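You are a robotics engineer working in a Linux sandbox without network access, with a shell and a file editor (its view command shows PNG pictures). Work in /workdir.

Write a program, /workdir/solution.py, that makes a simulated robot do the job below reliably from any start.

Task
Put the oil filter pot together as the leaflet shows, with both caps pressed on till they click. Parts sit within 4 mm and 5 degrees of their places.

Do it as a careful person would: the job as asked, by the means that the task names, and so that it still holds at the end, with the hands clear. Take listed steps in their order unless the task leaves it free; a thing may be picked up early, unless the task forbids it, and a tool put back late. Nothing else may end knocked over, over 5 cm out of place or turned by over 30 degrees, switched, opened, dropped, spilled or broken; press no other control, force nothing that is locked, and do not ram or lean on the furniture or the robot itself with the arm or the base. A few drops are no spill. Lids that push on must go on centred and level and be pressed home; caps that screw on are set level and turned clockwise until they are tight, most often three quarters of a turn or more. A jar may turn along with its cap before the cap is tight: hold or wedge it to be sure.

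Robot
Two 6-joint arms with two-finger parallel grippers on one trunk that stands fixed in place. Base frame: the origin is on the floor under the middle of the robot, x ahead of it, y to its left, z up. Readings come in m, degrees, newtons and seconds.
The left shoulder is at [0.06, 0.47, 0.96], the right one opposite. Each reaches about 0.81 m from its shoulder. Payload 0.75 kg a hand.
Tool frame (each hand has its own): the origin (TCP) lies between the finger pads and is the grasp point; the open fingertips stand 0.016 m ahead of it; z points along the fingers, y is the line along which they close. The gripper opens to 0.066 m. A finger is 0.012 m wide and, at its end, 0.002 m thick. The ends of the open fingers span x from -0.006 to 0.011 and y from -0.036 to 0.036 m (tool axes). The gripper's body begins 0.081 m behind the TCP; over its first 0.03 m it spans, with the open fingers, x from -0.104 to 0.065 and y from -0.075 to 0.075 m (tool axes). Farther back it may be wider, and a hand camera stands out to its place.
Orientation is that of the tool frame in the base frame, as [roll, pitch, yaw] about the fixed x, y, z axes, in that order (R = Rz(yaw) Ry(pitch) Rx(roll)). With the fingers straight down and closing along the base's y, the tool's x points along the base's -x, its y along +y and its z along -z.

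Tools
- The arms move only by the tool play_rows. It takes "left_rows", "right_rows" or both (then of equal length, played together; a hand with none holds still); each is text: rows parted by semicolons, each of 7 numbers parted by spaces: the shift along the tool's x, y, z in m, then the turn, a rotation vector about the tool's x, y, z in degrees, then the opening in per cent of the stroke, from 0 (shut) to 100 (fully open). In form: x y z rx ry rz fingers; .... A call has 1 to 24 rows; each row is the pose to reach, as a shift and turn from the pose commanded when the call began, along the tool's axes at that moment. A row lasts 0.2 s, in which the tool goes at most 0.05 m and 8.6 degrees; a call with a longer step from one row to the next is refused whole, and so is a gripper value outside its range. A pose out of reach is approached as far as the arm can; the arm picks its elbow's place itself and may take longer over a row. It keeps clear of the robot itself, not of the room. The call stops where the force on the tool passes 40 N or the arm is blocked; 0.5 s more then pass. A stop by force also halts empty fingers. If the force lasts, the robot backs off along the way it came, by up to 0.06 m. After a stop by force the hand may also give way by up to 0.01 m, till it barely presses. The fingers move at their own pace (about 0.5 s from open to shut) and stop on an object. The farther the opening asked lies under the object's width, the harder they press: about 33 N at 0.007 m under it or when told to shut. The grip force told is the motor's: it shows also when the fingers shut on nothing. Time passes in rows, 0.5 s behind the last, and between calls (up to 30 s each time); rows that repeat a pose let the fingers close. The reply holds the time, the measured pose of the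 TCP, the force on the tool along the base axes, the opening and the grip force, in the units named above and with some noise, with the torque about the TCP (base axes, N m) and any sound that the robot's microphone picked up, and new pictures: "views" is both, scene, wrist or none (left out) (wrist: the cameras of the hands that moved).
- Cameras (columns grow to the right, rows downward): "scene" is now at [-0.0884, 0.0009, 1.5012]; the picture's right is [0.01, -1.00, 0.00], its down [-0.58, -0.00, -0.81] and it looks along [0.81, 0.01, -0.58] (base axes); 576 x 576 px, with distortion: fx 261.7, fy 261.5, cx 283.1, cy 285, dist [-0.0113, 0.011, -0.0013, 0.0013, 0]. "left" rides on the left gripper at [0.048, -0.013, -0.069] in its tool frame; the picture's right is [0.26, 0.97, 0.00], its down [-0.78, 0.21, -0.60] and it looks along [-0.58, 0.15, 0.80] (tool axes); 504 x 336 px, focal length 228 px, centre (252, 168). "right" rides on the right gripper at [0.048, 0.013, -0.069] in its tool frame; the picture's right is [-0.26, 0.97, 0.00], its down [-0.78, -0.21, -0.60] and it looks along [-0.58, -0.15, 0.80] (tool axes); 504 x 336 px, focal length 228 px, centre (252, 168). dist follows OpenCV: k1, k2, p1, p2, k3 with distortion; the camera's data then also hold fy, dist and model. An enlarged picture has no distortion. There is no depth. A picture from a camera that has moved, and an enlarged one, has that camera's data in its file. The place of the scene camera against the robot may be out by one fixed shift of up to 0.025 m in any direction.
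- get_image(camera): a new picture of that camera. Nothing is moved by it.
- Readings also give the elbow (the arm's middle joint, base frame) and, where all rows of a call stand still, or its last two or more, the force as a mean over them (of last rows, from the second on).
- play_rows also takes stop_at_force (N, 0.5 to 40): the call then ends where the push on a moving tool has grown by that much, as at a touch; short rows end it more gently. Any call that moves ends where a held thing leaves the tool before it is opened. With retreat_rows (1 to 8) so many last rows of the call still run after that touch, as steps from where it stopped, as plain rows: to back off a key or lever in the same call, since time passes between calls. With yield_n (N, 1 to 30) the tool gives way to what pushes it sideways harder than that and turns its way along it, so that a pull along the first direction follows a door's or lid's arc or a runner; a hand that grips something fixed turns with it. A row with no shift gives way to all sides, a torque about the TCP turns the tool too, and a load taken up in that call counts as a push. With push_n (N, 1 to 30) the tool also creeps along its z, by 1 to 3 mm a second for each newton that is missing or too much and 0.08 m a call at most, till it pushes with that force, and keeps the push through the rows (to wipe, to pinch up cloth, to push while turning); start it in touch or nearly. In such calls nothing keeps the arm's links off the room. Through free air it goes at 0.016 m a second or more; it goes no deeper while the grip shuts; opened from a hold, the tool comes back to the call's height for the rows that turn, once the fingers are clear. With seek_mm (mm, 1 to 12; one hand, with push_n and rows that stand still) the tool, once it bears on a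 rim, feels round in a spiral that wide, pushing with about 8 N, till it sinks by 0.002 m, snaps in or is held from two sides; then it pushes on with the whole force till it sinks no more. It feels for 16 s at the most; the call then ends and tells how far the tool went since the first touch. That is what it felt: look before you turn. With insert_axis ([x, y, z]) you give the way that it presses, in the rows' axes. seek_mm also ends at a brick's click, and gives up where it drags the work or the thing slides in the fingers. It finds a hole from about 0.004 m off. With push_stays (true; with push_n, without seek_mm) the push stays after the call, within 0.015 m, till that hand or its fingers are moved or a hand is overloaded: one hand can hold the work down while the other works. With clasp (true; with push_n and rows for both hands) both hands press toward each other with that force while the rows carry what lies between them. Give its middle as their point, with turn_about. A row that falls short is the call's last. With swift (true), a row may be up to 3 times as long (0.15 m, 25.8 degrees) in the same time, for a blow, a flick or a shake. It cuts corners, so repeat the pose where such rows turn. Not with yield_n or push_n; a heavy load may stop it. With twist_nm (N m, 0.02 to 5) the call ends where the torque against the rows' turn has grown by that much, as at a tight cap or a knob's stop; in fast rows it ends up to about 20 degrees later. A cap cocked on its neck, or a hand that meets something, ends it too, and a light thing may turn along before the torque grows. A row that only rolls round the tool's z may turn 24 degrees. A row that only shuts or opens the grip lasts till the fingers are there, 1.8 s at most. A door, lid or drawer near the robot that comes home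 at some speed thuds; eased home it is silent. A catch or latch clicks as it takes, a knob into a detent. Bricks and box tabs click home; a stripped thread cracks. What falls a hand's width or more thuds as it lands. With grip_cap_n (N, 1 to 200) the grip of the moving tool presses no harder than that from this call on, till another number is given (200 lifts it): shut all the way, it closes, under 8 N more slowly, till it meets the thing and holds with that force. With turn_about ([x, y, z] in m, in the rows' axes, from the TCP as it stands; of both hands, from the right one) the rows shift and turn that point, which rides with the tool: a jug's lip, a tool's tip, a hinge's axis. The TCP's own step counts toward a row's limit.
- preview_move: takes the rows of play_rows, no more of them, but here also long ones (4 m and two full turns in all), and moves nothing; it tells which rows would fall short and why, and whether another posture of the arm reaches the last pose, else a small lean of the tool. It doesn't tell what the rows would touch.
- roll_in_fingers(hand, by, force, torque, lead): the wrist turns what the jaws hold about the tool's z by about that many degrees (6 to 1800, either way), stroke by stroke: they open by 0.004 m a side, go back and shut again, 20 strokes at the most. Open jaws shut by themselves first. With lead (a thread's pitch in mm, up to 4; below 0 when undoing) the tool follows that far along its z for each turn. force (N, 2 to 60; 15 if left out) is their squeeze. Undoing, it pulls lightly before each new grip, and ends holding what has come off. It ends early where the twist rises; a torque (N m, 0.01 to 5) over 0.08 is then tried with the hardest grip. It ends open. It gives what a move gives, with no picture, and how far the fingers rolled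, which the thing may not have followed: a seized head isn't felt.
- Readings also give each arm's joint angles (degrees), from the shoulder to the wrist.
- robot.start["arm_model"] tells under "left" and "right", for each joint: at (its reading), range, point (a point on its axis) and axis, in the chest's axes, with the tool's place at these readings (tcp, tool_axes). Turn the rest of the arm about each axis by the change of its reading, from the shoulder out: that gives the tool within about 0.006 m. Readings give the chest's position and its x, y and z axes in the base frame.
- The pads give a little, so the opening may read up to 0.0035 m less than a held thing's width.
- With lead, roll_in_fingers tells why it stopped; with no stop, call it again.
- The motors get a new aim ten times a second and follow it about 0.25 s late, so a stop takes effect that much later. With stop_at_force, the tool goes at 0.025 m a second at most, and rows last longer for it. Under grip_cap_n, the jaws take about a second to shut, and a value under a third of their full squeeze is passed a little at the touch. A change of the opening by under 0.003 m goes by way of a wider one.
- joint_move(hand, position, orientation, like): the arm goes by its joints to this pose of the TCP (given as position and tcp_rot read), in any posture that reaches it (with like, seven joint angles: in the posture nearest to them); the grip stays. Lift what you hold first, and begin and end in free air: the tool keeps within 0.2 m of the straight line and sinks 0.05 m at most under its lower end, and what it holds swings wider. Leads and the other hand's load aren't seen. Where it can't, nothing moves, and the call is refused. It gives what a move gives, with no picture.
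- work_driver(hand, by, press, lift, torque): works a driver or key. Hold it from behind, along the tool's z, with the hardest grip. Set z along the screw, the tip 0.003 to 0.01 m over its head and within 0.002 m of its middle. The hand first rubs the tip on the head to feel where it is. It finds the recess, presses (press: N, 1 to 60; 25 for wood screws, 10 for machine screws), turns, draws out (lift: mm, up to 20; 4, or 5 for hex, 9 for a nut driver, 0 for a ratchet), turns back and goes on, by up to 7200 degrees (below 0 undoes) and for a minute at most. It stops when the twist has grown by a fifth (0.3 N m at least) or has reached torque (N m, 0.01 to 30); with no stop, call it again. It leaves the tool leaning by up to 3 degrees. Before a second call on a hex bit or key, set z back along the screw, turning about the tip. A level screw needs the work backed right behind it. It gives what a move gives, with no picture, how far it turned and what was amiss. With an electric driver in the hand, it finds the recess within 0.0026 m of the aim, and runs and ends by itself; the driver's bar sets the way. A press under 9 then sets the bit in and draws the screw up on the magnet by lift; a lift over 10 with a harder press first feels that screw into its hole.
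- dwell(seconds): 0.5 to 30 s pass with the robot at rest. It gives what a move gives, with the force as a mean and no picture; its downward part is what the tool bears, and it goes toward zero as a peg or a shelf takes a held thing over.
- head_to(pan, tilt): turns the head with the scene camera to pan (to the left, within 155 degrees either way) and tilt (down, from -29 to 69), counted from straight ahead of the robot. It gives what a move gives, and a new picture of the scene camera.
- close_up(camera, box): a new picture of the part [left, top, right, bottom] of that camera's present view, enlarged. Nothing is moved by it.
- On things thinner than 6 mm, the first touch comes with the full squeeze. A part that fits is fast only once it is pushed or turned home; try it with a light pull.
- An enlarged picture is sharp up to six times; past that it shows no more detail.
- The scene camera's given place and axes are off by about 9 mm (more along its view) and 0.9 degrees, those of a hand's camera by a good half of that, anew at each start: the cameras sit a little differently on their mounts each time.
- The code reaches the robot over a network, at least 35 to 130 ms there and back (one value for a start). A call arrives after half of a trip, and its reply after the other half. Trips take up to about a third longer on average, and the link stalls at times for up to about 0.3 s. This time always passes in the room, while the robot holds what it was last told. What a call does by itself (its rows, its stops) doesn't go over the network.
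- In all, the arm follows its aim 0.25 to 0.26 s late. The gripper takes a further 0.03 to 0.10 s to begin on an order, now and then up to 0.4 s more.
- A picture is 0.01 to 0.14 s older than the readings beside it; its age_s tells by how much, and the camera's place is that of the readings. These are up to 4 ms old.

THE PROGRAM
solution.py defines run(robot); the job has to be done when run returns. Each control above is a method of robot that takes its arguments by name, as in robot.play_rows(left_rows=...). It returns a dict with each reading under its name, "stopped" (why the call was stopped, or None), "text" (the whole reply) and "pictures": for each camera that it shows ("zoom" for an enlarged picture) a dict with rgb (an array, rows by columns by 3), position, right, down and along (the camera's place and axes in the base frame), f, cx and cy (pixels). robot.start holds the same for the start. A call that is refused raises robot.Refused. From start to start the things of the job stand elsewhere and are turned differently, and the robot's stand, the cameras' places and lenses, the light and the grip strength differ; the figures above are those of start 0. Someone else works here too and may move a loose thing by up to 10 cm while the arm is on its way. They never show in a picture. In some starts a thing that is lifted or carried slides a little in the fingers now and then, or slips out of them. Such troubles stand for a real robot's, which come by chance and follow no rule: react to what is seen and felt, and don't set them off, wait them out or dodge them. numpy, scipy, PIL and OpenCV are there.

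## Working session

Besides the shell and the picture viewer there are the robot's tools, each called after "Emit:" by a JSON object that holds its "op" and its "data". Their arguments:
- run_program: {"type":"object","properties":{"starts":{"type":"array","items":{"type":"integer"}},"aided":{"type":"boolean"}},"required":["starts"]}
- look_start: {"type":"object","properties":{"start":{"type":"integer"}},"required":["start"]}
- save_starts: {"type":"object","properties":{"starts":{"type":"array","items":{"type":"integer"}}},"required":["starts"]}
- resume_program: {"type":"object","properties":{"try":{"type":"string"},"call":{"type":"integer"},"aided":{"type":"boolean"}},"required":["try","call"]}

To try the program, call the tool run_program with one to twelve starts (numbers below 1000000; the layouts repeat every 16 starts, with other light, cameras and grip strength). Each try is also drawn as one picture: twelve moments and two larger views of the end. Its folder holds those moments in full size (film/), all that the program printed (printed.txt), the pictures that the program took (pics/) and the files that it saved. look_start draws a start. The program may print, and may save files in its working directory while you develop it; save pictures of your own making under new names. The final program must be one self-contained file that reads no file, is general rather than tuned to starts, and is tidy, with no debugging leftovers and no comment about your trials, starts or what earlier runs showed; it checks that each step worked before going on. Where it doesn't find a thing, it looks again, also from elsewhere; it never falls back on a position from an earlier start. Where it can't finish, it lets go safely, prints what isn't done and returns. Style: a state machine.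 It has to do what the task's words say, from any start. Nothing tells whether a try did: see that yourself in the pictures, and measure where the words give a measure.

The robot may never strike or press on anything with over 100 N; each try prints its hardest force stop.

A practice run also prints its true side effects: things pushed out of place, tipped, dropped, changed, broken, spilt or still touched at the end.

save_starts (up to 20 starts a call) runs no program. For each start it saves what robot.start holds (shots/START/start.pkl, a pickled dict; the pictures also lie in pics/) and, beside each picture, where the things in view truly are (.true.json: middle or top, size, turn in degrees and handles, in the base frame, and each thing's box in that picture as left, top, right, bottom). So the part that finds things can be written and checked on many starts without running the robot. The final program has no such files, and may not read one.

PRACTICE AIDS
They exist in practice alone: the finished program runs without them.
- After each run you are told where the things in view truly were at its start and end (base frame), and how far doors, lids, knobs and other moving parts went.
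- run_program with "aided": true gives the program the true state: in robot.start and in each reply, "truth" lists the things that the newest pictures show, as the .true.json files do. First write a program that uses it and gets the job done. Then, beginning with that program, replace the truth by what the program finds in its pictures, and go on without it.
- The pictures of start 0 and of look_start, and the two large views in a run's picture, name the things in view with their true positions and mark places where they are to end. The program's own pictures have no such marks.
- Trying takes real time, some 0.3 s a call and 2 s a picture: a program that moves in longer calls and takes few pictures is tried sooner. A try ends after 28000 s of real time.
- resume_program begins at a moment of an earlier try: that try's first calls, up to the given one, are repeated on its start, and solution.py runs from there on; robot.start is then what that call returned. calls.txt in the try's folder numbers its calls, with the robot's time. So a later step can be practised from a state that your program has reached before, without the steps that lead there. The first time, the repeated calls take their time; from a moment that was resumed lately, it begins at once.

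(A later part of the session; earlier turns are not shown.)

```bash
cd /workdir && cat src/30_vision.py src/55_scene.py | head -c 29000
```

```text
# ---------------------------------------------------------------- pictures

def camera_pose(picture):
    u, _, vt = np.linalg.svd(np.column_stack([picture['right'], picture['down'], picture['along']]))
    return frame(picture['position'], u @ vt)


class Lens:
    """A pinhole camera at some pose, with a mask of what its own fingers hide."""

    def __init__(self, focal, centre, size, pose):
        self.focal, self.centre, self.size, self.pose = focal, np.array(centre), np.array(size), pose
        self.hidden = np.zeros(self.size[::-1], np.uint8)

    @property
    def eye(self):
        return self.pose[:3, 3]

    def local(self, points):
        return (points - self.eye) @ self.pose[:3, :3]

    def project(self, points):
        p = self.local(points)
        return self.centre + self.focal * p[..., :2] / np.maximum(p[..., 2:], 1e-3)

    def pixel_size(self, point):
        return max(self.local(point)[2], 0.03) / self.focal

    def frames(self, pixels, border=3):
        return ((pixels > border) & (pixels < self.size - 1 - border)).all(-1)

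    def index(self, pixels):
        pixels = np.clip(np.rint(pixels), 0, self.size - 1).astype(np.int32)
        return pixels[..., 1], pixels[..., 0]

    def shows(self, pixels):
        return self.frames(pixels) & (self.hidden[self.index(pixels)] == 0)

    def hide(self, corners, margin=3):
        """Mask the convex body with these corners."""
        corners = corners[self.local(corners)[:, 2] > 0.004]
        if len(corners) > 2:
            hull = cv2.convexHull(np.clip(self.project(corners), -20000, 20000).astype(np.int32))
            cv2.fillConvexPoly(self.hidden, hull, 1)
            cv2.polylines(self.hidden, [hull], True, 1, 2 * margin + 1)


class View(Lens):
    """A hand's picture, with its colour gradients."""

    BINS = 12

    def __init__(self, picture, pose, hand, joints):
        self.rgb, self.hand, self.joints = picture['rgb'], hand, joints
        super().__init__(picture['f'], (picture['cx'] - 0.5, picture['cy'] - 0.5), self.rgb.shape[1::-1], pose)
        tone = cv2.GaussianBlur(np.sqrt(self.rgb.astype(np.float32) / 255 + 0.02), (0, 0), 1.1)
        self.gx = cv2.Sobel(tone, cv2.CV_32F, 1, 0, scale=1 / 8)
        self.gy = cv2.Sobel(tone, cv2.CV_32F, 0, 1, scale=1 / 8)
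        self.grain = max(0.002, float(np.percentile(np.sqrt((self.gx ** 2 + self.gy ** 2).sum(2))[::3, ::3], 35)))
        self.bystanders = []
        self._maps = {}

    @property
    def tool(self):
        return self.pose @ inverse(self.hand.mount)

    def coarse(self, point, pixel):
        """The view with no finer pixels than this at a point."""
        share = self.pixel_size(point) / max(pixel, 1e-9)
        if share > 0.9:
            return self
        rgb = cv2.resize(self.rgb, None, fx=share, fy=share, interpolation=cv2.INTER_AREA)
        cx, cy = (self.centre + 0.5) * share
        view = View(dict(rgb=rgb, f=self.focal * share, cx=cx, cy=cy), self.pose, self.hand, self.joints)
        view.hidden = cv2.resize(self.hidden, rgb.shape[1::-1], interpolation=cv2.INTER_NEAREST)
        view.bystanders, view.grain = self.bystanders, min(view.grain, self.grain)
        return view

    def without(self, bodies):
        """The view with some convex bodies masked, each given by its corners."""
        view = copy(self)
        view.hidden = self.hidden.copy()
        for corners in bodies:
            view.hide(corners, 2)
        return view

    def normals(self, points, tangents):
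        pixels = self.project(points)
        along = unit(self.project(points + 1e-4 * tangents) - pixels + 1e-12)
        return pixels, np.stack([along[..., 1], -along[..., 0]], -1)

    def colours(self, points):
        pixels = self.project(points)
        return self.rgb[self.index(pixels[self.shows(pixels)])].astype(float)

    def strength(self, slope):
        """How surely a gradient of this size is an edge, from 0 to 1."""
        excess = np.maximum(slope - 2 * self.grain, 0)
        return excess / (excess + 2 * self.grain)

    def edge_maps(self, slack):
        """For each direction, a map of the edges that lie within some pixels."""
        if slack not in self._maps:
            xx, yy, xy = (self.gx ** 2).sum(2), (self.gy ** 2).sum(2), (self.gx * self.gy).sum(2)
            direction, slope = 0.5 * np.arctan2(2 * xy, xx - yy), np.sqrt(xx + yy)
            u, v = np.meshgrid(*(np.arange(n, dtype=np.float32) for n in self.size))
            du, dv = np.cos(direction), np.sin(direction)
            crest = np.ones(slope.shape, bool)
            for side in (1, -1):
                crest &= slope >= cv2.remap(slope, u + side * du, v + side * dv, cv2.INTER_LINEAR)
            sure = self.strength(slope) * crest * (self.hidden == 0)
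            sure[:2] = sure[-2:] = sure[:, :2] = sure[:, -2:] = 0
            maps = []
            for k in range(self.BINS):
                agree = np.clip((np.cos(2 * (direction - k * np.pi / self.BINS)) - 0.7) / 0.2, 0, 1)
                near = cv2.dilate((sure * agree).astype(np.float32), np.ones((2 * slack + 1,) * 2, np.uint8))
                near = cv2.GaussianBlur(near, (0, 0), 0.4 + 0.4 * slack)
                maps.append(near - 0.7 * cv2.blur(near, (8 * slack + 9,) * 2))
            self._maps[slack] = np.stack(maps)
        return self._maps[slack]

    def edge_scores(self, points, tangents, shifts, slack):
        """How well an outline lies on edges after each of the shifts."""
        maps = self.edge_maps(slack)
        normals = self.normals(points + shifts.mean(0), tangents)[1]
        bins = np.rint(np.arctan2(normals[:, 1], normals[:, 0]) / np.pi * self.BINS).astype(int) % self.BINS
        offsets = (bins * maps[0].size).astype(np.int32)
        points, scores = self.local(points).astype(np.float32), []
        for chunk in np.array_split((shifts @ self.pose[:3, :3]).astype(np.float32), len(shifts) // 500 + 1):
            scale = np.float32(self.focal) / np.maximum(points[:, 2] + chunk[:, 2:], np.float32(1e-3))
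            u, v = (np.clip((points[:, k] + chunk[:, k, None]) * scale + np.float32(self.centre[k] + 0.5),
                            0, float(self.size[k] - 1)).astype(np.int32) for k in (0, 1))
            scores.append(maps.take(offsets + v * int(self.size[0]) + u).mean(1))
        return np.concatenate(scores)

    def nearest_edges(self, pixels, normals, reach):
        """Offset along each normal to the likeliest edge, and how sure that edge is."""
        steps = span(reach, 0.5)
        grid = (pixels[:, None] + steps[:, None] * normals[:, None]).astype(np.float32)
        gx, gy = (cv2.remap(g, grid[..., 0], grid[..., 1], cv2.INTER_CUBIC) for g in (self.gx, self.gy))
        nx, ny = normals[:, None, :1], normals[:, None, 1:]
        across = np.linalg.norm(gx * nx + gy * ny, axis=2)
        along = np.linalg.norm(gy * nx - gx * ny, axis=2)[:, 1:-1]
        before, middle, after = across[:, :-2], across[:, 1:-1], across[:, 2:]
        sure = self.strength(middle) * ((middle > before) & (middle >= after) & (middle > 2 * along))
        best = (np.arange(len(pixels)), (sure * np.exp(-2 * (steps[1:-1] / reach) ** 2)).argmax(1))
        bend = np.minimum(before[best] - 2 * middle[best] + after[best], -1e-9)
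        return steps[1:-1][best[1]] + np.clip(0.25 * (before[best] - after[best]) / bend, -0.25, 0.25), sure[best]


@dataclass
class Fit:
    """A body's pose in a picture. support is the share of its visible outline that lies on edges, least that share in
    the weakest direction, and seen the share of the outline that is visible."""
    pose: np.ndarray
    support: float = 0.0
    seen: float = 0.0
    covariance: np.ndarray = None
    least: float = 0.0

    @property
    def score(self):
        return self.support * np.sqrt(self.seen)

    @property
    def credible(self):
        return self.support > 0.5 and self.least > 0.2 and self.seen > 0.16


def fit_outline(view, outline, start, expected, spread, reaches):
    """Move a body until its outline lies on the picture's edges.

    outline(pose) gives the visible edge points and their directions in the body's frame, and the share of the
    whole outline that they make up. spread is how far the pose may lie from the expected one (m, degrees).
    """
    pose, stiffness = start.copy(), np.diag(1 / np.asarray(spread, float) ** 2)
    for reach in reaches:
        points, tangents, seen = outline(pose)
        if len(points) < 12:
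            return Fit(pose)
        pixels, normals = view.normals(apply(pose, points), tangents @ pose[:3, :3].T)
        offsets, sure = view.nearest_edges(pixels, normals, reach)
        targets = pixels + offsets[:, None] * normals
        for _ in range(4):
            world = apply(pose, points)
            local = view.local(world)
            errors = ((view.project(world) - targets) * normals).sum(1)
            slant = -(normals * local[:, :2]).sum(1) / local[:, 2]
            pull = (np.column_stack([normals, slant]) * view.focal / local[:, 2:]) @ view.pose[:3, :3].T
            jacobian = np.hstack([pull, np.radians(np.cross(world - pose[:3, 3], pull))])
            weights = sure / (1 + (errors / max(0.5, reach / 4)) ** 2) * min(1, 60 / len(points)) / 0.5 ** 2
            away = np.r_[pose[:3, 3] - expected[:3, 3], turn_vector(pose[:3, :3] @ expected[:3, :3].T)]
            covariance = np.linalg.inv(jacobian.T @ (weights[:, None] * jacobian) + stiffness)
            step = -covariance @ (jacobian.T @ (weights * errors) + stiffness @ away)
            pose = frame(pose[:3, 3] + step[:3], turn(step[3:]) @ pose[:3, :3])
    borne = np.minimum(1.6 * sure, 1) * np.exp(-(errors / 1.2) ** 2)
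    facing = (normals @ circle(1, 0, 24)[:12, :2].T) ** 4 + 1e-3
    return Fit(pose, borne.mean(), seen, covariance, (borne @ facing / facing.sum(0)).min())


def peaks(places, scores, count, apart):
    """The best-scoring places, no two of them close together."""
    chosen, left = [], np.argsort(-scores)[:20000]
    while len(left) and len(chosen) < count:
        chosen.append(left[0])
        left = left[np.linalg.norm(places[left] - places[left[0]], axis=1) > apart]
    return chosen


# ---------------------------------------------------------------- the scene

class Scene:
    """What is known of the board and of the parts, and the means to find it out.

    fitted lists the parts that are in place. The pose of a lost part only tells where it was last.
    """

    def __init__(self, hands):
        self.hands = hands
        self.poses, self.fitted, self.lost = {}, [], set()
        self.board, self.wood, self.surveyed = None, {}, []

    @property
    def pending(self):
        return [name for name in SEATS if name not in self.fitted]

    def token(self, name):
        """The part by which a part is seen, and its pose on that one. For the pot it is the uppermost large part in it."""
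        crown = [part for part in self.fitted if part in LARGE and name == 'pot'][-1:]
        return (crown[0], seat_pose(np.eye(4), crown[0])) if crown else (name, np.eye(4))

    def partner(self, hand):
        return next(other for other in self.hands if other is not hand)

    def place(self, name):
        return self.poses[name][:3, 3]

    @property
    def unsure(self):
        return self.lost.union(self.fitted if 'pot' in self.lost else ())

    def others(self, *names):
        return [((ROAMING if name in self.unsure else SHAPES)[name], pose)
                for name, pose in self.poses.items() if name not in names]

    def sure_others(self, *names):
        return self.others(*names, *self.unsure)

    def before(self, view, *names):
        """What may stand before these parts in a view."""
        return self.sure_others(*names) + view.bystanders + [(Board, self.board)] * (self.board is not None)

    def put(self, name, pose):
        self.poses[name] = pose
        self.lost.discard(name)
        self.poses.update({part: seat_pose(self.poses['pot'], part) for part in self.fitted})

    def fit(self, name):
        self.fitted.append(name)
        self.put(name, seat_pose(self.poses['pot'], name))

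    def supposing(self, name, pose):
        """A copy of the scene with one part elsewhere."""
        scene = copy(self)
        scene.poses, scene.fitted, scene.lost = dict(self.poses), list(self.fitted), set(self.lost)
        scene.put(name, pose)
        return scene

    # -- the first survey

    def find_large(self, views):
        """Find the large parts, and calibrate the arms on them."""
        rough = [s for view in views for name in LARGE for s in rough_sightings(view, name)]
        stands = {}
        while rough:
            def company(seed):
                near = [s for s in rough if s.name == seed.name and level_distance(s.pose, seed.pose) < 0.06]
                return list({s.view: s for s in sorted(near, key=lambda s: s.score)}.values())[::-1]
            group = max(map(company, rough), key=lambda group: sum(s.score ** 3 for s in group))
            stands[group[0].name] = group
            rough = [s for s in rough if s.name not in stands and level_distance(s.pose, group[0].pose) > 0.1]
        for reach in (7, 4, None):
            stands = {name: group for name, group in stands.items() if group}
            if not stands:
                return
            places = calibrate(self.hands, list(stands.values()))
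            self.poses = {name: frame(place) for name, place in zip(stands, places)}
            for view in views:
                view.pose = view.hand.true_pose(view.joints) @ view.hand.mount
            if reach:
                stands = {name: self.sightings(views, name, reach) for name in stands}

    def sightings(self, views, name, reach):
        found, pose = [], self.poses[name]
        others = [(BODIES[other], p) for other, p in self.poses.items() if other != name]
        for view in views:
            if np.linalg.norm(pose[:3, 3] - view.eye) < SIGHT + 0.05:
                fit = settle_on_edges(view, BODIES[name], pose, pose, [0.02] * 3 + [6, 6, 1], others, reach)
                if fit.support > 0.55 and fit.seen > 0.45:
                    found.append(Sighting(view, name, fit))
        return found

    def find_spout(self, views, habit=0.0):
        """Turn the pot's model until spout and handle lie where the pictures show them, the one red and the other not.

        habit is what it counts for that the pot has kept its turn.
        """
        shape, crown, angles = SHAPES['pot'], self.token('pot')[0], np.arange(0, 360, 2)
        spout, handle = (sample_line(a, b, 8)[0] for a, b, _ in shape.tubes[1::2])
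        scores = habit * np.exp(-(wrap(angles - bearing(self.poses['pot'][:, 0])) / 12) ** 2)
        for view in (view for view in views if np.linalg.norm(self.place('pot') - view.eye) < SIGHT + 0.05):
            fit = refine(view, BODIES[crown], self.poses[crown], 0.008, 0.5, self.before(view, crown))
            place = self.place('pot') + (fit.pose[:3, 3] - self.place(crown)) * (fit.support > 0.55 and fit.seen > 0.4)
            others = self.before(view, 'pot') + [(BODIES['pot'], frame(place))]
            for k, angle in enumerate(angles):
                pose = frame(place, about_z(angle))
                points, tangents = join(side_lines(shape.tubes, apply(inverse(pose), view.eye), 0.006))
                points = apply(pose, np.vstack([spout, handle, points]))
                free = unhidden(view, points, others)
                wrong = is_red(view.rgb[view.index(view.project(points[:16]))].T.astype(float)) != (np.arange(16) < 8)
                scores[k] -= 0.03 * np.sum(wrong & free[:16])
                if free[16:].any():
                    scores[k] += free[16:].mean() * view.edge_scores(
                        points[16:][free[16:]], tangents[free[16:]] @ pose[:3, :3].T, np.zeros((1, 3)), 2)[0]
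        note('spout', angles[scores.argmax()], scores.max().round(2), scores[np.abs(wrap(angles - angles[scores.argmax()])) > 20].max().round(2))
        self.put('pot', frame(self.place('pot'), about_z(angles[scores.argmax()])))

    def find_board(self, views):
        """Lay the board's rectangle where it is brighter inside than just outside.

        Parts may hide most of its ends, so it counts too that it lies evenly under the pot and under the row of parts.
        """
        cell, best = 0.0025, -np.inf
        across, along = span(0.25, cell), span(0.75, 4 * cell)
        wide, long, strip = int(2 * BOARD_HALF[0] / cell), int(2 * BOARD_HALF[1] / 4 / cell), 6
        views = [view.without([apply(pose, shape.skin) for shape, pose in self.others()]) for view in views]
        for yaw in span(3, 0.5):
            origin = frame((*self.place('pot')[:2], BOARD_Z), about_z(yaw))
            light = top_view(views, apply(origin, lattice(across, along, [0]))).reshape(len(across), -1)
            sides, ends = steps_in(light, strip), steps_in(light.T, 2).T
            sides = cv2.boxFilter(sides, -1, (long, 1), normalize=False)
            ends = cv2.boxFilter(ends, -1, (1, wide), normalize=False) / 4
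            near, far = np.roll(sides, wide // 2, 0), -np.roll(sides, -wide // 2, 0)
            right, left = np.roll(ends, long // 2, 1), -np.roll(ends, -long // 2, 1)
            scores = near + far + 2 * np.minimum(near, far) + 2 * (right + left)
            row = [apply(inverse(origin), self.place(name))[1] for name in self.poses]
            for middle in (0, (min(row) + max(row)) / 2):
                scores -= np.interp(np.abs(along - middle), (0.01, 0.04, 0.2), (0, 5, 12))
            scores[np.abs(across) > 0.1] = -np.inf
            if scores.max() > best:
                i, j = np.unravel_index(scores.argmax(), scores.shape)
                best, self.board = scores.max(), origin @ frame((across[i], along[j], 0))

    def learn_colours(self, views):
        """The board's colour in each camera is the measure for all others."""
        points = apply(self.board, lattice(span(0.085, 0.017), span(0.45, 0.015), [0]))
        for hand in self.hands:
            colours = [view.colours(points[unhidden(view, points, self.others())]) for view in views if view.hand is hand]
            self.wood[hand.side] = np.median(np.vstack(colours), 0) + 1

    def chances(self, name, spots):
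        """How likely a lost part is at each spot: near where it was last, or where the first pictures didn't reach."""
        chances = np.interp(Board.beside(apply(inverse(self.board), spots)), (0.045, 0.1), (0.07, 0.005))
        if name in self.poses:
            away = np.linalg.norm((spots - self.place(name))[:, :2], axis=1)
            return chances + np.interp(away, (0.02, 0.05, 0.11, 0.15), (8, 1, 1, 0))
        for view in self.surveyed:
            chances[unhidden(view, spots, self.sure_others()) & (np.linalg.norm(spots - view.eye, axis=1) < SIGHT)] *= 0.7
        return chances

    # -- loose parts

    def resting_places(self, name, step, around=None, radius=None):
        """The ways a part can lie, as (rotation, feet): flat on board or counter, or aslant on the board's edge.

        A part that is fitted goes wherever the pot can.
        """
        shape, height = (BODIES['pot'], home_height(name) * MM) if name in self.fitted else (BODIES[name], 0)
        if around is None:
            feet = work_area(step, [BOARD_Z])
        else:
            feet = lattice(around[0] + span(radius, step), around[1] + span(radius, step), [BOARD_Z])
        out = Board.beside(apply(inverse(self.board), feet))
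        ways = [(np.eye(3), np.vstack([feet[out < 0.008],
                                       feet[out > shape.foot_radius - 0.01] - UP * (BOARD_Z - COUNTER_Z)]))]
        for side in (1, -1):
            for tilt in (15, 20, 26, 33, 41) if name in SMALL else (6, 8, 11):
                angle = np.radians(tilt)
                out = (BOARD_Z - COUNTER_Z) / np.tan(angle) - shape.foot_radius * np.cos(angle)
                if -0.004 < out < shape.foot_radius:
                    feet = lattice(side * (BOARD_HALF[0] + out + span(0.009, step)), span(BOARD_HALF[1], step),
                                   [COUNTER_Z - BOARD_Z + shape.foot_radius * np.sin(angle)])
                    ways.append((self.board[:3, :3] @ about_y(side * tilt), apply(self.board, feet)))
        for rotation, feet in ways:
            feet = feet[apply(inverse(self.board), feet)[:, 0] > -0.145]
            if around is not None:
                feet = feet[np.linalg.norm(feet[:, :2] - around[:2], axis=1) < radius]
            for other, pose in self.sure_others(name):
                feet = feet[other.distance(apply(inverse(pose), feet + UP * 0.008)) > 0.5 * min(shape.radius, 0.03)]
            if len(feet):
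                yield rotation, feet + rotation[:, 2] * height

    def relief(self, name, points):
        """These points, each put on the uppermost of counter, board and other parts."""
        heights = np.where(Board.beside(apply(inverse(self.board), points)) < 0, BOARD_Z, COUNTER_Z)
        for shape, pose in self.sure_others(name):
            middle = apply(pose, shape.middle)
            near = np.linalg.norm((points - middle)[:, :2], axis=1) < shape.ball
            levels = middle[2] + span(shape.ball, 2 * MM)
            solid = shape.distance(apply(inverse(pose), points[near, None] * [1, 1, 0] + levels[:, None] * UP)) < MM
            heights[near] = np.maximum(heights[near], (solid * levels).max(1))
        return np.column_stack([points[:, :2], heights])

    def landing_places(self, name, step=0.003):
        """The ways a part can lie that has fallen onto others, as (rotation, feet): in its seat, or borne from all sides."""
        shape, seat, pitch = SHAPES[name], seat_pose(self.poses['pot'], name), 6 if name in LARGE else 10
        yield seat[:3, :3], seat[:3, 3] + lattice(span(0.006, step), span(0.006, step), [0])
        skin = np.vstack([shape.skin, shape.underside(0.01)]) - shape.middle
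        reach, grid = span(0.18, step), span(0.27, step)
        middles = self.place(name) * [1, 1, 0] + lattice(reach, reach, [0])
        relief = self.relief(name, self.place(name) + lattice(grid, grid, [0]))[:, 2].reshape(len(grid), -1) - BOARD_Z
        windows = sliding_window_view(relief.astype(np.float32), (len(reach),) * 2)
        for tilt in np.arange(8) * pitch:
            for heading in np.linspace(0, 360, int(360 * np.sin(np.radians(tilt)) / pitch) + 1, endpoint=False):
                rotation = about_z(heading) @ about_y(tilt)
                points = (skin @ rotation.T).astype(np.float32)
                rows, columns = np.rint(points[:, :2] / step).astype(int).T + len(windows) // 2
                below = windows[rows, columns].reshape(len(skin), -1)
                heights = (below - points[:, 2:]).max(0)
                touching = below - points[:, 2:] > heights - 0.006
                sides = (circle(1, 0, 8) @ points.T > -step).astype(np.float32)
                borne = (sides @ touching).all(0) & (touching & (below > 0)).any(0)
                yield rotation, middles[borne] + (BOARD_Z + heights[borne, None]) * UP - rotation @ shape.middle

    def recognise(self, view, name, around=None, radius=None, doubt=0.0, landings=()):
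        """The fits of a part in a view that have its outline and its colour, the best first."""
        shape, others = BODIES[name], self.before(view, name)
        view = view if around is None else view.coarse(around, shape.ripple)
        pixel = 0.0015 if around is None else view.pixel_size(around)
        step = float(np.clip(5 * pixel, 0.001, 0.003))
        slack = int(np.clip(round(0.6 * step / pixel), 1, 4))
        poses = likeliest(view, shape, self.resting_places(name, step, around, radius), slack, 5, 0.003)
        poses += likeliest(view, shape, landings, slack, 10, shape.radius / 6)
        fits = [refine(view, shape, pose, 0.007, 2, others) if name in LARGE else
                settle_on_edges(view, shape, pose, pose, [0.004, 0.004, 0.002, 2.5, 2.5, 1], others, 2 * slack + 2)
                for pose in poses]
        return sorted((fit for fit in fits if self.accepts(view, name, fit, doubt)), key=lambda fit: -fit.score)

    def pinpoint(self, view, name, pose):
        """A part's pose in a view that shows closely where it is expected; None if it isn't there."""
        poses = [fit.pose for fit in self.recognise(view, name, pose[:3, 3], 0.02)[:1]] + [pose]
        fits = [refine(view, BODIES[name], start, 0.005, 1.5, self.before(view, name)) for start in poses]
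        fits = [fit for fit in fits if fit.support > 0.55 and self.accepts(view, name, fit)]
        if not fits:
            return None
        found = max(fits, key=lambda fit: fit.score).pose
        return frame(found[:3, 3], turn_onto(pose[:3, 2], found[:3, 2]) @ pose[:3, :3])

    def accepts(self, view, name, fit, doubt=0.0):
        return min(fit.support - 0.45, fit.least - 0.2, fit.seen - 0.4) > -doubt and self.looks_like(view, name, fit.pose)

    def looks_like(self, view, name, pose):
        paint = paint_of(view, name, pose, self.before(view, name))
        if paint is None:
            return name == 'pot'
        if name in LARGE:
            return is_red(paint[0]) == (name in ('pot', 'lid'))
        (red, green, blue), speckle = paint[0] / self.wood[view.hand.side], paint[1]
        if speckle > 0.25:
            return name == 'support disc' and blue > red
        return {'felt ring': green > 0.85 and blue > red,
                'cartridge': green < 0.85 and blue > red,
                'clamp cap': red > 0.7 and blue < 0.75 * red and green > 0.45 * red,
                'spout cap': green < 1.15 and blue > 0.9 * red}.get(name, False)

    def find_small(self, views, name):
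        """Put a small part where the most views agree on it. It counts as lost unless they show it clearly."""
        fits, most = [], 0.0
        for view in views:
            fits.append(self.recognise(view, name))
            for fit in (fit for group in fits for fit in group):
                votes = 0.01 * fit.score + sum(
                    max([other.score ** 3 for other in group if level_distance(other.pose, fit.pose) < 0.012], default=0)
                    for group in fits)
                if votes > most:
                    best, most = fit, votes
            if most > 1:
                break
        if most > 0.1:
            self.poses[name] = best.pose
        if most < 0.35:
            self.lost.add(name)
        note('votes', name, len(fits), round(most, 2))


def top_view(views, points):
    """The mean logarithm of the brightness with which the views show these points; nan where none does."""
    total, count = np.zeros(len(points)), np.zeros(len(points))
    for view in views:
        pixels = view.project(points)
        shown = view.shows(pixels) & (np.linalg.norm(points - view.eye, axis=1) < SIGHT + 0.1)
        total[shown] += np.log(view.rgb[view.index(pixels[shown])][:, 1] + 20.0)
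        count += shown
    return np.where(count > 0, total / np.maximum(count, 1), np.nan)


def steps_in(light, strip):
    """How much brighter the strip after each row is than the strip before it."""
    rise = sum(np.roll(light, -k, 0) - np.roll(light, k, 0) for k in range(1, strip + 1)) / strip
    return np.clip(np.nan_to_num(rise), -0.6, 0.6)
```

```bash
cd /workdir && cat src/50_finding.py src/45_hand.py
```

```text
# ---------------------------------------------------------------- finding things in pictures

BOARD_HALF = np.array([0.1, 0.47])
WORK_AREA = np.array([(0.22, -0.56), (0.74, 0.72)])
SIGHT = 0.5
# A circle on each part, as radius and height in mm, that shows its colour.
PAINT = {'pot': (66.2, 90), 'bowl': (63.5, 72.5), 'strainer': (61.5, 17), 'lid': (61.5, 11), 'support disc': (21.5, 9.5),
         'felt ring': (18, 10.5), 'cartridge': (17, 18.5), 'clamp cap': (10, 14.5), 'spout cap': (6, 18.5)}


class Board:
    """The board, with the middle of its top as the origin."""

    @staticmethod
    def beside(points):
        return (np.abs(points[:, :2]) - BOARD_HALF).max(1)

    @classmethod
    def blocks(cls, points, eye, slack):
        """Which points beside the board its edge hides from an eye."""
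        at_top = points + (eye - points) * points[:, 2:] / (points[:, 2:] - eye[2])
        return (points[:, 2] < 0) & (cls.beside(points) > 0) & (cls.beside(at_top) < slack)


def unhidden(view, points, others):
    """Which points show in the view, given the (shape, pose) of the things that may stand before them."""
    free = view.shows(view.project(points))
    for shape, pose in others:
        back = inverse(pose)
        free[free] = ~shape.blocks(apply(back, points[free]), apply(back, view.eye), 1.5 * MM)
    return free


def visible_outline(view, shape, others=()):
    def outline(pose):
        points, tangents = shape.edges(apply(inverse(pose), view.eye), 4 * view.pixel_size(pose[:3, 3]))
        free = unhidden(view, apply(pose, points), others)
        return points[free], tangents[free], free.mean() if len(free) else 0.0
    return outline


def settle_on_edges(view, shape, start, expected, spread, others=(), reach=4):
    reaches = [r for r in (14, 10, 7, 5, 4, 3) if r <= reach] + [2, 2]
    return fit_outline(view, visible_outline(view, shape, others), start, expected, spread, reaches)


def refine(view, shape, expected, error, tilt, others):
    """Fit a body that lies within some error (m) and tilt (degrees) of where it is expected."""
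    view = view.coarse(expected[:3, 3], shape.ripple)
    points, tangents, _ = visible_outline(view, shape, others)(expected)
    if len(points) < 12:
        return Fit(expected)
    points, tangents = apply(expected, points), tangents @ expected[:3, :3].T
    middle = points.mean(0)
    pixel, axes = view.pixel_size(middle), turn_onto(UP, unit(middle - view.eye))
    slack = int(np.clip(round(error / pixel / 12), 1, 3))
    deep = 2 * slack * pixel * np.linalg.norm(middle - view.eye) / shape.radius
    across = span(error, 1.5 * slack * pixel)
    shifts = lattice(across, across, span(error, deep)) @ axes.T
    scores = view.edge_scores(points, tangents, shifts, slack) - 0.08 * (shifts ** 2).sum(1) / error ** 2
    fits = [settle_on_edges(view, shape, shifted(expected, shifts[i]), expected, [error] * 3 + [tilt, tilt, 1], others,
                            2 * slack + 3) for i in peaks(shifts @ axes[:, :2], scores, 2, 5 * slack * pixel)]
    return max(fits, key=lambda fit: fit.support)


def pose_vector(pose):
    """Place and tilt of a turned body."""
    return np.r_[pose[:3, 3], np.degrees([-pose[1, 2], pose[0, 2]])]


def combine(expected, spreads, sightings):
    """The poses of some bodies in one arm's frame that agree best with the sightings of both hands' cameras.

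    sightings holds (index of the body, its radius, the eye, the fit, whether that eye is the other arm's).
    """
    count, centre = len(expected), expected[0][:3, 3]
    information = np.diag(1 / np.r_[np.ravel(spreads), [0.008] * 3, [0.8] * 2] ** 2)
    pull = np.zeros(len(information))
    for index, radius, eye, fit, foreign in sightings:
        ray, lever = fit.pose[:3, 3] - eye, fit.pose[:3, 3] - centre
        noise = fit.covariance[:5, :5] + np.diag(np.array([0.25 * MM] * 3 + [0.3] * 2) ** 2)
        noise[:3, :3] += np.outer(ray, ray) * (0.2 * MM / radius) ** 2
        design = np.zeros((5, len(pull)))
        design[:, 5 * index:5 * index + 5] = np.eye(5)
        if foreign:
            design[:, -5:] = np.eye(5)
            design[:3, -2:] = np.radians(np.cross(np.eye(3)[:2], lever)).T
        weight = design.T @ np.linalg.inv(noise)
        information += weight @ design
        pull += weight @ (pose_vector(fit.pose) - pose_vector(expected[index]))
    steps = np.linalg.solve(information, pull).reshape(-1, 5)[:count]
    return [frame(pose[:3, 3] + step[:3], turn([*step[3:], 0]) @ pose[:3, :3]) for pose, step in zip(expected, steps)]


def paint_of(view, name, pose, others=()):
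    """Median colour of a part's face, and how speckled it is; None where it doesn't show."""
    local, eye = circle(*np.array(PAINT[name]) * MM, 72), apply(inverse(pose), view.eye)
    faces = unit(local * [1, 1, 0]) if name == 'pot' else UP
    points = apply(pose, local[~SHAPES[name].blocks(local, eye, -0.4 * MM) & ((unit(eye - local) * faces).sum(1) > 0.2)])
    colours = view.colours(points[unhidden(view, points, others)])
    if len(colours) < 8:
        return None
    light = colours.sum(1)
    return np.median(colours, 0) + 1, np.percentile(np.abs(light[2:] - light[:-2]), 80) / (np.percentile(light, 80) + 30)


def sweep(view, shape, feet, rotation, slack):
    """Score a shape's outline at each of these places. Gives the places that are in sight, and their scores.

    The edges that run across the outline's length are scored apart, so that a straight line doesn't pass for it.
    """
    tops = feet + rotation[:, 2] * shape.height
    feet = feet[view.frames(view.project(tops), -10) & (np.linalg.norm(tops - view.eye, axis=1) < SIGHT)]
    tiles = np.floor(feet[:, :2] / 0.07) @ [1000, 1]
    scores = np.zeros(len(feet))
    for tile in np.unique(tiles):
        middle = feet[tiles == tile].mean(0)
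        points, tangents = shape.edges(rotation.T @ (view.eye - middle), 3 * view.pixel_size(middle))
        keep = np.linspace(0, len(points) - 1, min(len(points), 56)).astype(int)
        points, tangents = points[keep] @ rotation.T, tangents[keep] @ rotation.T
        normals = view.normals(points + middle, tangents)[1]
        order = np.argsort(np.abs(normals @ np.linalg.eigh(normals.T @ normals)[1][:, 1]))
        across, along = (view.edge_scores(points[group], tangents[group], feet[tiles == tile], slack)
                         for group in np.split(order, [len(order) // 3]))
        scores[tiles == tile] = (across + along + 2 * np.minimum(across, along)) / 4
    return feet, scores


def likeliest(view, shape, ways, slack, count, apart):
    """The poses at which a shape's outline fits best, of some ways to lie that are given as (rotation, feet)."""
    poses, scores = [], []
    for rotation, feet in ways:
        feet, score = sweep(view, shape, feet, rotation, slack)
        best = peaks(feet, score, 5, shape.radius / 2)
        poses += [frame(feet[i], rotation) for i in best]
        scores += list(score[best])
    return [poses[i] for i in peaks(np.reshape(poses, (-1, 4, 4))[:, :3, 3], np.array(scores), count, apart)]


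def work_area(step, heights):
    return lattice(*[np.arange(low, high, step) for low, high in WORK_AREA.T], heights)


def is_red(colour):
    return colour[0] > 0.9 * (colour[1] + colour[2]) + 15


def rough_sightings(view, name):
    """Where a large part may stand in a view whose camera pose isn't calibrated yet."""
    shape = BODIES[name]
    feet, scores = sweep(view, shape, work_area(0.006, BOARD_Z + span(0.036, 0.012)), np.eye(3), 2)
    found = []
    for i in peaks(feet[:, :2], scores, 4, 0.02):
        if scores[i] < 0.2:
            break
        fit = settle_on_edges(view, shape, frame(feet[i]), frame(feet[i]), [0.02] * 3 + [6, 6, 1], reach=7)
        paint = paint_of(view, name, fit.pose) if fit.support > 0.55 and fit.seen > 0.5 else None
        if paint and is_red(paint[0]) == (name in ('pot', 'lid')) and abs(fit.pose[2, 3] - BOARD_Z) < 0.04 \
                and angle_between(fit.pose[:3, 2], UP) < 11:
            found.append(Sighting(view, name, fit))
    return found


class Sighting:
    """A part as one picture shows it. It keeps its place before the camera when the arm is calibrated anew."""

    def __init__(self, view, name, fit):
        self.view, self.name, self.fit = view, name, fit
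        self.before_camera = inverse(view.pose) @ fit.pose
        self.score = fit.score

    @property
    def pose(self):
        return self.view.pose @ self.before_camera


def calibrate(hands, stands):
    """Find the errors of the joint readings by which each part stands level on the board in all of its sightings.

    stands holds a list of sightings for each part. Gives the parts' places.
    """
    arm_noise = np.diag(np.array([1.5 * MM] * 3 + [0.5] * 2) ** 2)
    whiten = {s: np.linalg.cholesky(np.linalg.inv(s.fit.covariance[:5, :5] + arm_noise)).T for g in stands for s in g}
    spread = np.tile([2.5] * 6 + [4 * MM] * 3, len(hands))

    def misfits(x):
        errors = dict(zip(hands, (x[:len(spread)] * spread).reshape(-1, 9)))
        rows = [x[:len(spread)]]
        for group, place in zip(stands, x[len(spread):].reshape(-1, 2)):
            for s in group:
                hand = s.view.hand
                pose = hand.true_pose(s.view.joints, errors[hand]) @ hand.mount @ s.before_camera
                off = whiten[s] @ (pose_vector(pose) - (*place, BOARD_Z, 0, 0))
                rows.append(off / (1 + off @ off / 12) ** 0.25)
        return np.concatenate(rows)

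    start = np.r_[np.concatenate([hand.errors for hand in hands]) / spread,
                  np.ravel([group[0].pose[:2, 3] for group in stands])]
    x = least_squares(misfits, start, x_scale='jac', max_nfev=15).x
    for hand, errors in zip(hands, (x[:len(spread)] * spread).reshape(-1, 9)):
        hand.errors = errors
    return [np.array([*place, BOARD_Z]) for place in x[len(spread):].reshape(-1, 2)]


class Hand(Arm):
    """An arm with its camera and gripper."""

    FOCAL, PICTURE = 227.5, np.array([504, 336])

    @property
    def bodies(self):
        pose = self.pose
        elbow = self.elbow(pose)
        return [(hand_shape(round(self.gap / MM)), pose),
                (FOREARM_SHAPE, frame(elbow, turn_onto(UP, unit(self.wrist(pose) - elbow))))]

    def lens(self, gap=STROKE):
        """What the camera takes in between the fingers, in the tool frame."""
        lens = Lens(self.FOCAL, self.PICTURE / 2, self.PICTURE, self.mount)
        for piece in finger_pieces(gap):
            lens.hide(piece)
        return lens

    def look(self, points=None, margin=12):
        """A picture, enlarged to these points if there are any."""
        half = self.PICTURE / 2
        if points is not None:
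            pixels = np.clip(self.lens().project(apply(inverse(self.pose), points)), 0, self.PICTURE)
            half = half * np.clip(((np.ptp(pixels, axis=0) / 2 + margin) / half).max(), 1 / 6, 1)
        if half[1] > 0.45 * self.PICTURE[1]:
            return self.view_of(self.link.call('get_image', camera=self.side)['pictures'][self.side])
        half = np.ceil(half[1] / 2) * np.array([3, 2])
        middle = np.rint(np.clip((pixels.min(0) + pixels.max(0)) / 2, half, self.PICTURE - half))
        return self.close_up([int(n) for n in (*(middle - half), *(middle + half))])

    def close_up(self, box):
        return self.view_of(self.link.call('close_up', camera=self.side, box=box)['pictures']['zoom'])

    def view_of(self, picture):
        joints = self.solve(camera_pose(picture) @ inverse(self.given_mount))
        view = View(picture, self.true_pose(joints) @ self.mount, self, joints)
        for piece in finger_pieces(self.gap):
            view.hide(apply(view.tool, piece))
        return view

    def find_fingers(self, view, known):
        """Place the camera on the hand by where it sees the open fingertips. Tells whether it saw them."""
        points, tangents = finger_outline(STROKE)
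        view.pose, view.hidden[:] = self.mount, 0
        start = np.eye(4)
        if not known:
            shifts = lattice(span(0.021, 0.0015), span(0.015, 0.0015), span(0.027, 0.0015))
            start = frame(shifts[view.edge_scores(points, tangents, shifts, 2).argmax()])

        def outline(pose):
            shown = view.shows(view.project(apply(pose, points)))
            return points[shown], tangents[shown], shown.mean()

        fit = fit_outline(view, outline, start, np.eye(4), [0.01] * 6, [5, 4, 3, 2, 2])
        if fit.support > 0.6:
            self.mount = inverse(fit.pose) @ self.mount
        return fit.support > 0.6
```

```bash
cd /workdir && cat src/40_arm.py; cat dev/eccv.py dev/ecc.py dev/ins.py dev/off.py
```

```text
# ---------------------------------------------------------------- the arms

UPPER_ARM, FOREARM, WRIST_TO_TCP, CRANK = 0.3059, 0.3, 0.1997, 11.31
STROKE = 0.066
DEAD_BAND = np.array([0.08, 0.65, 0.25, 0.05, 0.12, 0.05])
JOINT_LIMITS = np.array([(-172, -100, CRANK + 20, -172, 5, -172), (172, 68, 170, 172, 124, 172)])


def tool_rotation(azimuth, lean):
    """Fingers down, leaning toward the azimuth, with the camera on the opposite side."""
    return about_z(azimuth) @ about_y(180 - lean)


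class Trouble(Exception):
    """The job can't go on."""


class Dropped(Exception):
    """A hand has lost what it held."""


class Link:
    """The robot with its latest readings, the sounds that it has heard, and the gap of each hand that holds a thing."""

    def __init__(self, robot):
        self.robot, self.readings = robot, robot.start
        self.sounds, self.holds = [], {}

    def call(self, control, **arguments):
        try:
            reply = getattr(self.robot, control)(**arguments)
        except self.robot.Refused as refusal:
            raise Trouble(f'the robot refused a call: {refusal}') from refusal
        self.sounds += str(reply.get('heard', '')).split(', ')
        return reply

    def play(self, **arguments):
        self.readings = self.call('play_rows', **arguments)
        if any(self.readings[f'{side}_finger_gap'] < gap / 2 for side, gap in self.holds.items()):
            self.holds.clear()
            raise Dropped
        return self.readings['stopped']

    @property
    def clicked(self):
        """Whether a cap has clicked on, and has not popped off since."""
        return [sound for sound in ['pop', *self.sounds] if sound in ('snap', 'click', 'pop')][-1] != 'pop'


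class Arm:
    """One arm. Poses are true ones: the errors of the joint readings and of the camera's mount are allowed for."""

    def __init__(self, link, side):
        self.link, self.side = link, side
        self.sign = -1 if side == 'left' else 1
        self.shoulder = np.array([0.06, -0.47 * self.sign, 0.96])
        self.given_mount = inverse(self.reading) @ camera_pose(link.readings['pictures'][side])
        self.mount = self.given_mount
        self.errors = np.zeros(9)
        self.slack = np.zeros(6)
        self.opening = STROKE

    # -- kinematics

    def forward(self, joints):
        """The tool's pose at these joint angles."""
        waist = about_z(self.sign * joints[0])
        elbow = self.shoulder + waist @ about_y(joints[1] + CRANK)[:, 2] * UPPER_ARM
        forearm = waist @ about_y(joints[1] + joints[2])
        tool = forearm @ about_z(self.sign * joints[3]) @ about_y(joints[4]) @ about_z(self.sign * joints[5])
        return frame(elbow + forearm[:, 2] * FOREARM + tool[:, 2] * WRIST_TO_TCP, tool)

    def solve(self, poses):
        """Joint angles for tool poses; out of reach, the elbow comes out straight."""
        x, y, z = np.moveaxis(self.wrist(poses) - self.shoulder, -1, 0)
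        length = np.minimum(np.sqrt(x * x + y * y + z * z), UPPER_ARM + FOREARM - 1e-6)
        waist, line = np.arctan2(y, x), np.arctan2(np.hypot(x, y), z)
        upper, fore = (np.arccos(np.clip((a * a + length ** 2 - b * b) / (2 * a * length), -1, 1))
                       for a, b in ((UPPER_ARM, FOREARM), (FOREARM, UPPER_ARM)))
        ahead, side, up = np.moveaxis(poses[..., :3, :3], (-2, -1), (0, 1))
        ahead, side = np.cos(waist) * ahead + np.sin(waist) * side, np.cos(waist) * side - np.sin(waist) * ahead
        c, s = np.cos(line + fore), np.sin(line + fore)
        across, along = c * ahead - s * up, s * ahead + c * up
        angles = np.stack([self.sign * waist, line - upper, upper + fore, self.sign * np.arctan2(side[2], across[2]),
                           np.arccos(np.clip(along[2], -1, 1)), self.sign * np.arctan2(along[1], -along[0])], -1)
        return np.degrees(angles) + [0, -CRANK, CRANK, 0, 0, 0]

    @staticmethod
    def wrist(poses):
        return poses[..., :3, 3] - WRIST_TO_TCP * poses[..., :3, 2]

    def elbow(self, poses):
        waist, shoulder = np.radians(self.solve(poses)[..., :2] * [self.sign, 1] + [0, CRANK]).T
        upper = np.stack([np.sin(shoulder) * np.cos(waist), np.sin(shoulder) * np.sin(waist), np.cos(shoulder)], -1)
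        return self.shoulder + UPPER_ARM * upper

    def true_pose(self, joints, errors=None):
        errors = self.errors if errors is None else errors
        return shifted(self.forward(joints + errors[:6]), errors[6:])

    def joints_for(self, poses):
        """The joint readings at which the tool truly has these poses."""
        return self.solve(shifted(poses, -self.errors[6:])) - self.errors[:6]

    def leeway(self, poses):
        """How many degrees the joints stay inside their limits at these poses; none with the wrist over the shoulder."""
        joints = self.joints_for(poses)
        stretch = joints[..., 2] + min(self.errors[2], 0) - JOINT_LIMITS[0, 2]
        out = np.linalg.norm((self.wrist(poses) - self.shoulder)[..., :2], axis=-1)
        return np.minimum.reduce([(joints - JOINT_LIMITS[0]).min(-1), (JOINT_LIMITS[1] - joints).min(-1), stretch,
                                  (out - 0.08) * 300])

    # -- readings

    @property
    def reading(self):
        angles = np.delete(self.link.readings[f'{self.side}_joint angles'], 2)
        return frame(self.link.readings[f'{self.side}_position'], self.forward(angles)[:3, :3])

    @property
    def joints(self):
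        return self.solve(self.reading)

    @property
    def pose(self):
        return self.true_pose(self.joints)

    @property
    def gap(self):
        return self.link.readings[f'{self.side}_finger_gap']

    @property
    def holding(self):
        return self.side in self.link.holds

    # -- motion. Friction holds a joint still while its command crosses a dead band. slack tells at which side of
    # -- that band each command stands, so that a command that turns round is led across it at once.

    def play(self, steps, **options):
        """Play these poses, given from the commanded one, as rows. Tells why the call was stopped, if it was."""
        rows = [' '.join(f'{n:.5f}' for n in (*step[:3, 3], *turn_vector(step[:3, :3]), 100 * self.opening / STROKE))
                for step in steps]
        return self.link.play(**{f'{self.side}_rows': '; '.join(rows)}, **options)

    def track(self, way, **options):
        """Lead the joints through these readings, one row each."""
        last = self.joints
        commanded = self.forward(last + DEAD_BAND * self.slack)
        for first in range(0, len(way), 24):
            base, steps = inverse(commanded), []
            for joints in way[first:first + 24]:
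                moves = np.abs(joints - last) > 0.1
                self.slack, last = np.where(moves, np.sign(joints - last), self.slack), np.where(moves, joints, last)
                commanded = self.forward(joints + DEAD_BAND * self.slack)
                steps.append(base @ commanded)
            if self.play(steps, **options):
                break
        return self.link.readings['stopped']

    def swing(self, corners):
        """Move the joints evenly from one set of readings to the next."""
        rows, shares = [], np.linspace(0, 1, 40)
        for a, b in zip([self.joints, *corners], corners):
            way = [self.forward(a + share * (b - a)) for share in shares]
            time = np.cumsum([0] + [max(d / 0.033, angle / 6) + 1e-6 for d, angle in map(separation, way, way[1:])])
            rows += [a + share * (b - a) for share in np.interp(np.linspace(0, time[-1], int(time[-1]) + 3), time, shares)]
        return self.track(rows[1:] + rows[-1:])

    def slide(self, goal, speed=0.06, **options):
        """Move the tool along a straight line."""
        start = self.pose
        distance, angle = separation(start, goal)
        count = int(np.ceil(max(distance / (0.2 * speed), angle / 4, 2)))
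        rows = [self.joints_for(blend(start, goal, (k + 1) / count)) for k in range(count)]
        return self.track(rows + rows[-1:], **options)

    def settle(self, goal, within=1.0 * MM, tries=8):
        """Move the tool to a pose near by, and correct it till it is there."""
        for _ in range(tries):
            off = self.pose[:3, 3] - goal[:3, 3]
            if (np.linalg.norm(off * [1, 1, 0.3]) < within and separation(self.pose, goal)[1] < 1.2) or self.slide(goal):
                break

    def nudge(self, point, shift):
        """Shift a point that rides with the tool sideways by the wrist's joints alone, which stick the least."""
        joints, on_tool, steps = self.joints, apply(inverse(self.pose), point), np.eye(6)[3:5]
        effect = np.array([apply(self.true_pose(joints + step), on_tool) - point for step in steps])[:, :2]
        change = np.linalg.solve(effect @ effect.T + (0.7 * MM) ** 2 * np.eye(2), effect @ shift[:2]) @ steps
        return self.track([joints + change / 2] + [joints + change] * 2)

    def push(self, direction, force, seconds):
        """Press in a direction with some force."""
        axis = [float(n) for n in direction @ self.pose[:3, :3]]
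        return self.play([np.eye(4)] * int(seconds / 0.2), push_n=force, insert_axis=axis)

    def open(self, opening=STROKE):
        self.link.holds.pop(self.side, None)
        self.opening = opening
        self.play([np.eye(4)])

    def grip(self, width):
        """Shut the fingers. Tells whether they hold something of about this width."""
        self.opening = 0
        self.play([np.eye(4)])
        if max(width - 5 * MM, width / 4) < self.gap < width + 4 * MM:
            self.link.holds[self.side] = self.gap
        return self.holding
from off import *
import off,lib
def note(*a): pass
lib.note=note
ims=[]
for a in sys.argv[1:]:
    run,c=a.split(':'); c=int(c); job,view=at(run,c); name=job.plan.name; scene=job.scene
    pot=frame(job.on_axis(0),job.host[:3,:3]); home=seat_pose(pot,name); others=scene.before(view,'pot',name,*scene.fitted)
    f=refine(view,POT_WALL,pot,.009,1.5,others+[(SHAPES[name],home)]); g=refine(view,SHAPES[name],home,.009,2,others)
    im=cv2.resize(view.rgb,None,fx=2,fy=2,interpolation=cv2.INTER_CUBIC); im=(255*(im/255.)**.7).astype(np.uint8)
    for sh,ft,o,col in((POT_WALL,f,others+[(SHAPES[name],home)],(0,255,255)),(SHAPES[name],g,others,(0,255,0))):
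        for p in view.project(apply(ft.pose,visible_outline(view,sh,o)(ft.pose)[0])): cv2.circle(im,tuple(int(x) for x in 2*p+1),1,col,-1)
    cv2.putText(im,a+' %.2f %.2f'%(f.support,f.least),(5,20),0,.7,(255,255,0),2); ims.append(cv2.resize(im,(756,504),interpolation=cv2.INTER_AREA))
while len(ims)%2: ims.append(ims[0]*0)
cv2.imwrite('/tmp/a.png',np.vstack([np.hstack(ims[i:i+2]) for i in range(0,len(ims),2)])[...,::-1])
from lib import *
import sys,re
for d in sorted(glob.glob('/workdir/runs/%s*'%sys.argv[1])):
    run=d.split('/')[-1]; L=load(run); N=open(d+'/notes.txt').read().split('\n'); print('##',run)
    for l in N:
        if ' ECC ' in l:
            c=int(l.split()[0]); T=L[c]['r'].get('truth'); 
            if isinstance(T,dict): T=T.get('things',T)
            t={x['name']:x for x in T}
            key={'bowl':'filter bowl','strainer':'mesh strainer','lid':'oil pot lid'}[l.split()[2]]
            if 'oil filter pot' in t and key in t:
                p=t['oil filter pot']; a=np.radians(p['yaw'])
                ax=np.array(p['centre'][:2])-0.0023*np.array([np.cos(a),np.sin(a)])
                print(L[c]['tag'][:4],l[:110],'TRUE',((ax-t[key]['centre'][:2])*1000).round(1))
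            else: print(l,list(t))
# ins.py FIRSTRUN [part]: the insertions of each part
import glob,re,sys,os,numpy as np
want=sys.argv[2:] 
for part in want:
  print('####',part)
  for d in sorted(glob.glob('/workdir/runs/*')):
    r=os.path.basename(d)
    if r[:3]<sys.argv[1] or not os.path.exists(d+'/notes.txt'): continue
    cur=None; out=[]; own=[]
    for l in open(d+'/notes.txt'):
        m=re.match(r'\d+ PLAN (.*) (left|right) (\w+) \S+ lean (\S+)',l)
        if m: cur,hand=m[1],m[2]; lean=m[4] if cur==part else globals().get('lean')
        if cur!=part: continue
        m=re.match(r'\d+ == (\w+)',l)
        if m:
            st=m[1]
            if st=='INSERT': out.append('|')
        m=re.match(r'(\d+)    (left|right) (.*) sup (\S+) (\S+) seen (\S+)',l)
        if m and st=='ALIGN' and m[2]==hand and m[3]!=part: own.append(m[6])
        m=re.match(r'\d+ inserted (\w+) (\S+)',l)
        if m: out.append(m[2]+('s' if m[1]=='True' else ''))
        m=re.match(r'\d+ push (\S+) (\S+) .* (\w+)$',l)
        if m: out.append('p%s:%s%s'%(m[1],m[2],'*' if m[3]=='True' else ''))
    if out: print(r,'lean',lean,'own',own[:3],' '.join(out)[:130])
# offline: rebuild the job at a snapshot and the view of a call
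from lib import *
exec(open('/workdir/dev/devrun.py').read().split('def run(robot)')[0])
def note(*a): print(*a)
def sketch(*a): pass
import lib; lib.note=note; lib.sketch=sketch
class Stub:
    pass
def at(run,call):
    d=glob.glob(f'/workdir/runs/{run}*')[0]; L=load(run); S=_pickle.load(open(d+'/snaps.pkl','rb')); first=S[0][0]
    s=[s for s in S if s[0]<call][-1]; r=Stub(); r.start=[e['r'] for e in L[:call-first+1] if 'left_position' in e['r']][-1]
    job=_restore(r,s[2]); e=L[call-first]; view=None
    if e['r']['pictures']:
        h=[h for h in job.hands if h.side==e['kw']['camera']][0]
        view=h.view_of(list(e['r']['pictures'].values())[0]); view.bystanders=job.scene.partner(h).bodies
    return job,view
def snaps(run):
    d=glob.glob(f'/workdir/runs/{run}*')[0]; L=load(run); S=_pickle.load(open(d+'/snaps.pkl','rb'))
    def snap(i):
        r=Stub(); r.start={**L[0]['r'],**S[i][3]}
        return _restore(r,S[i][2])
    return L,S,snap
```

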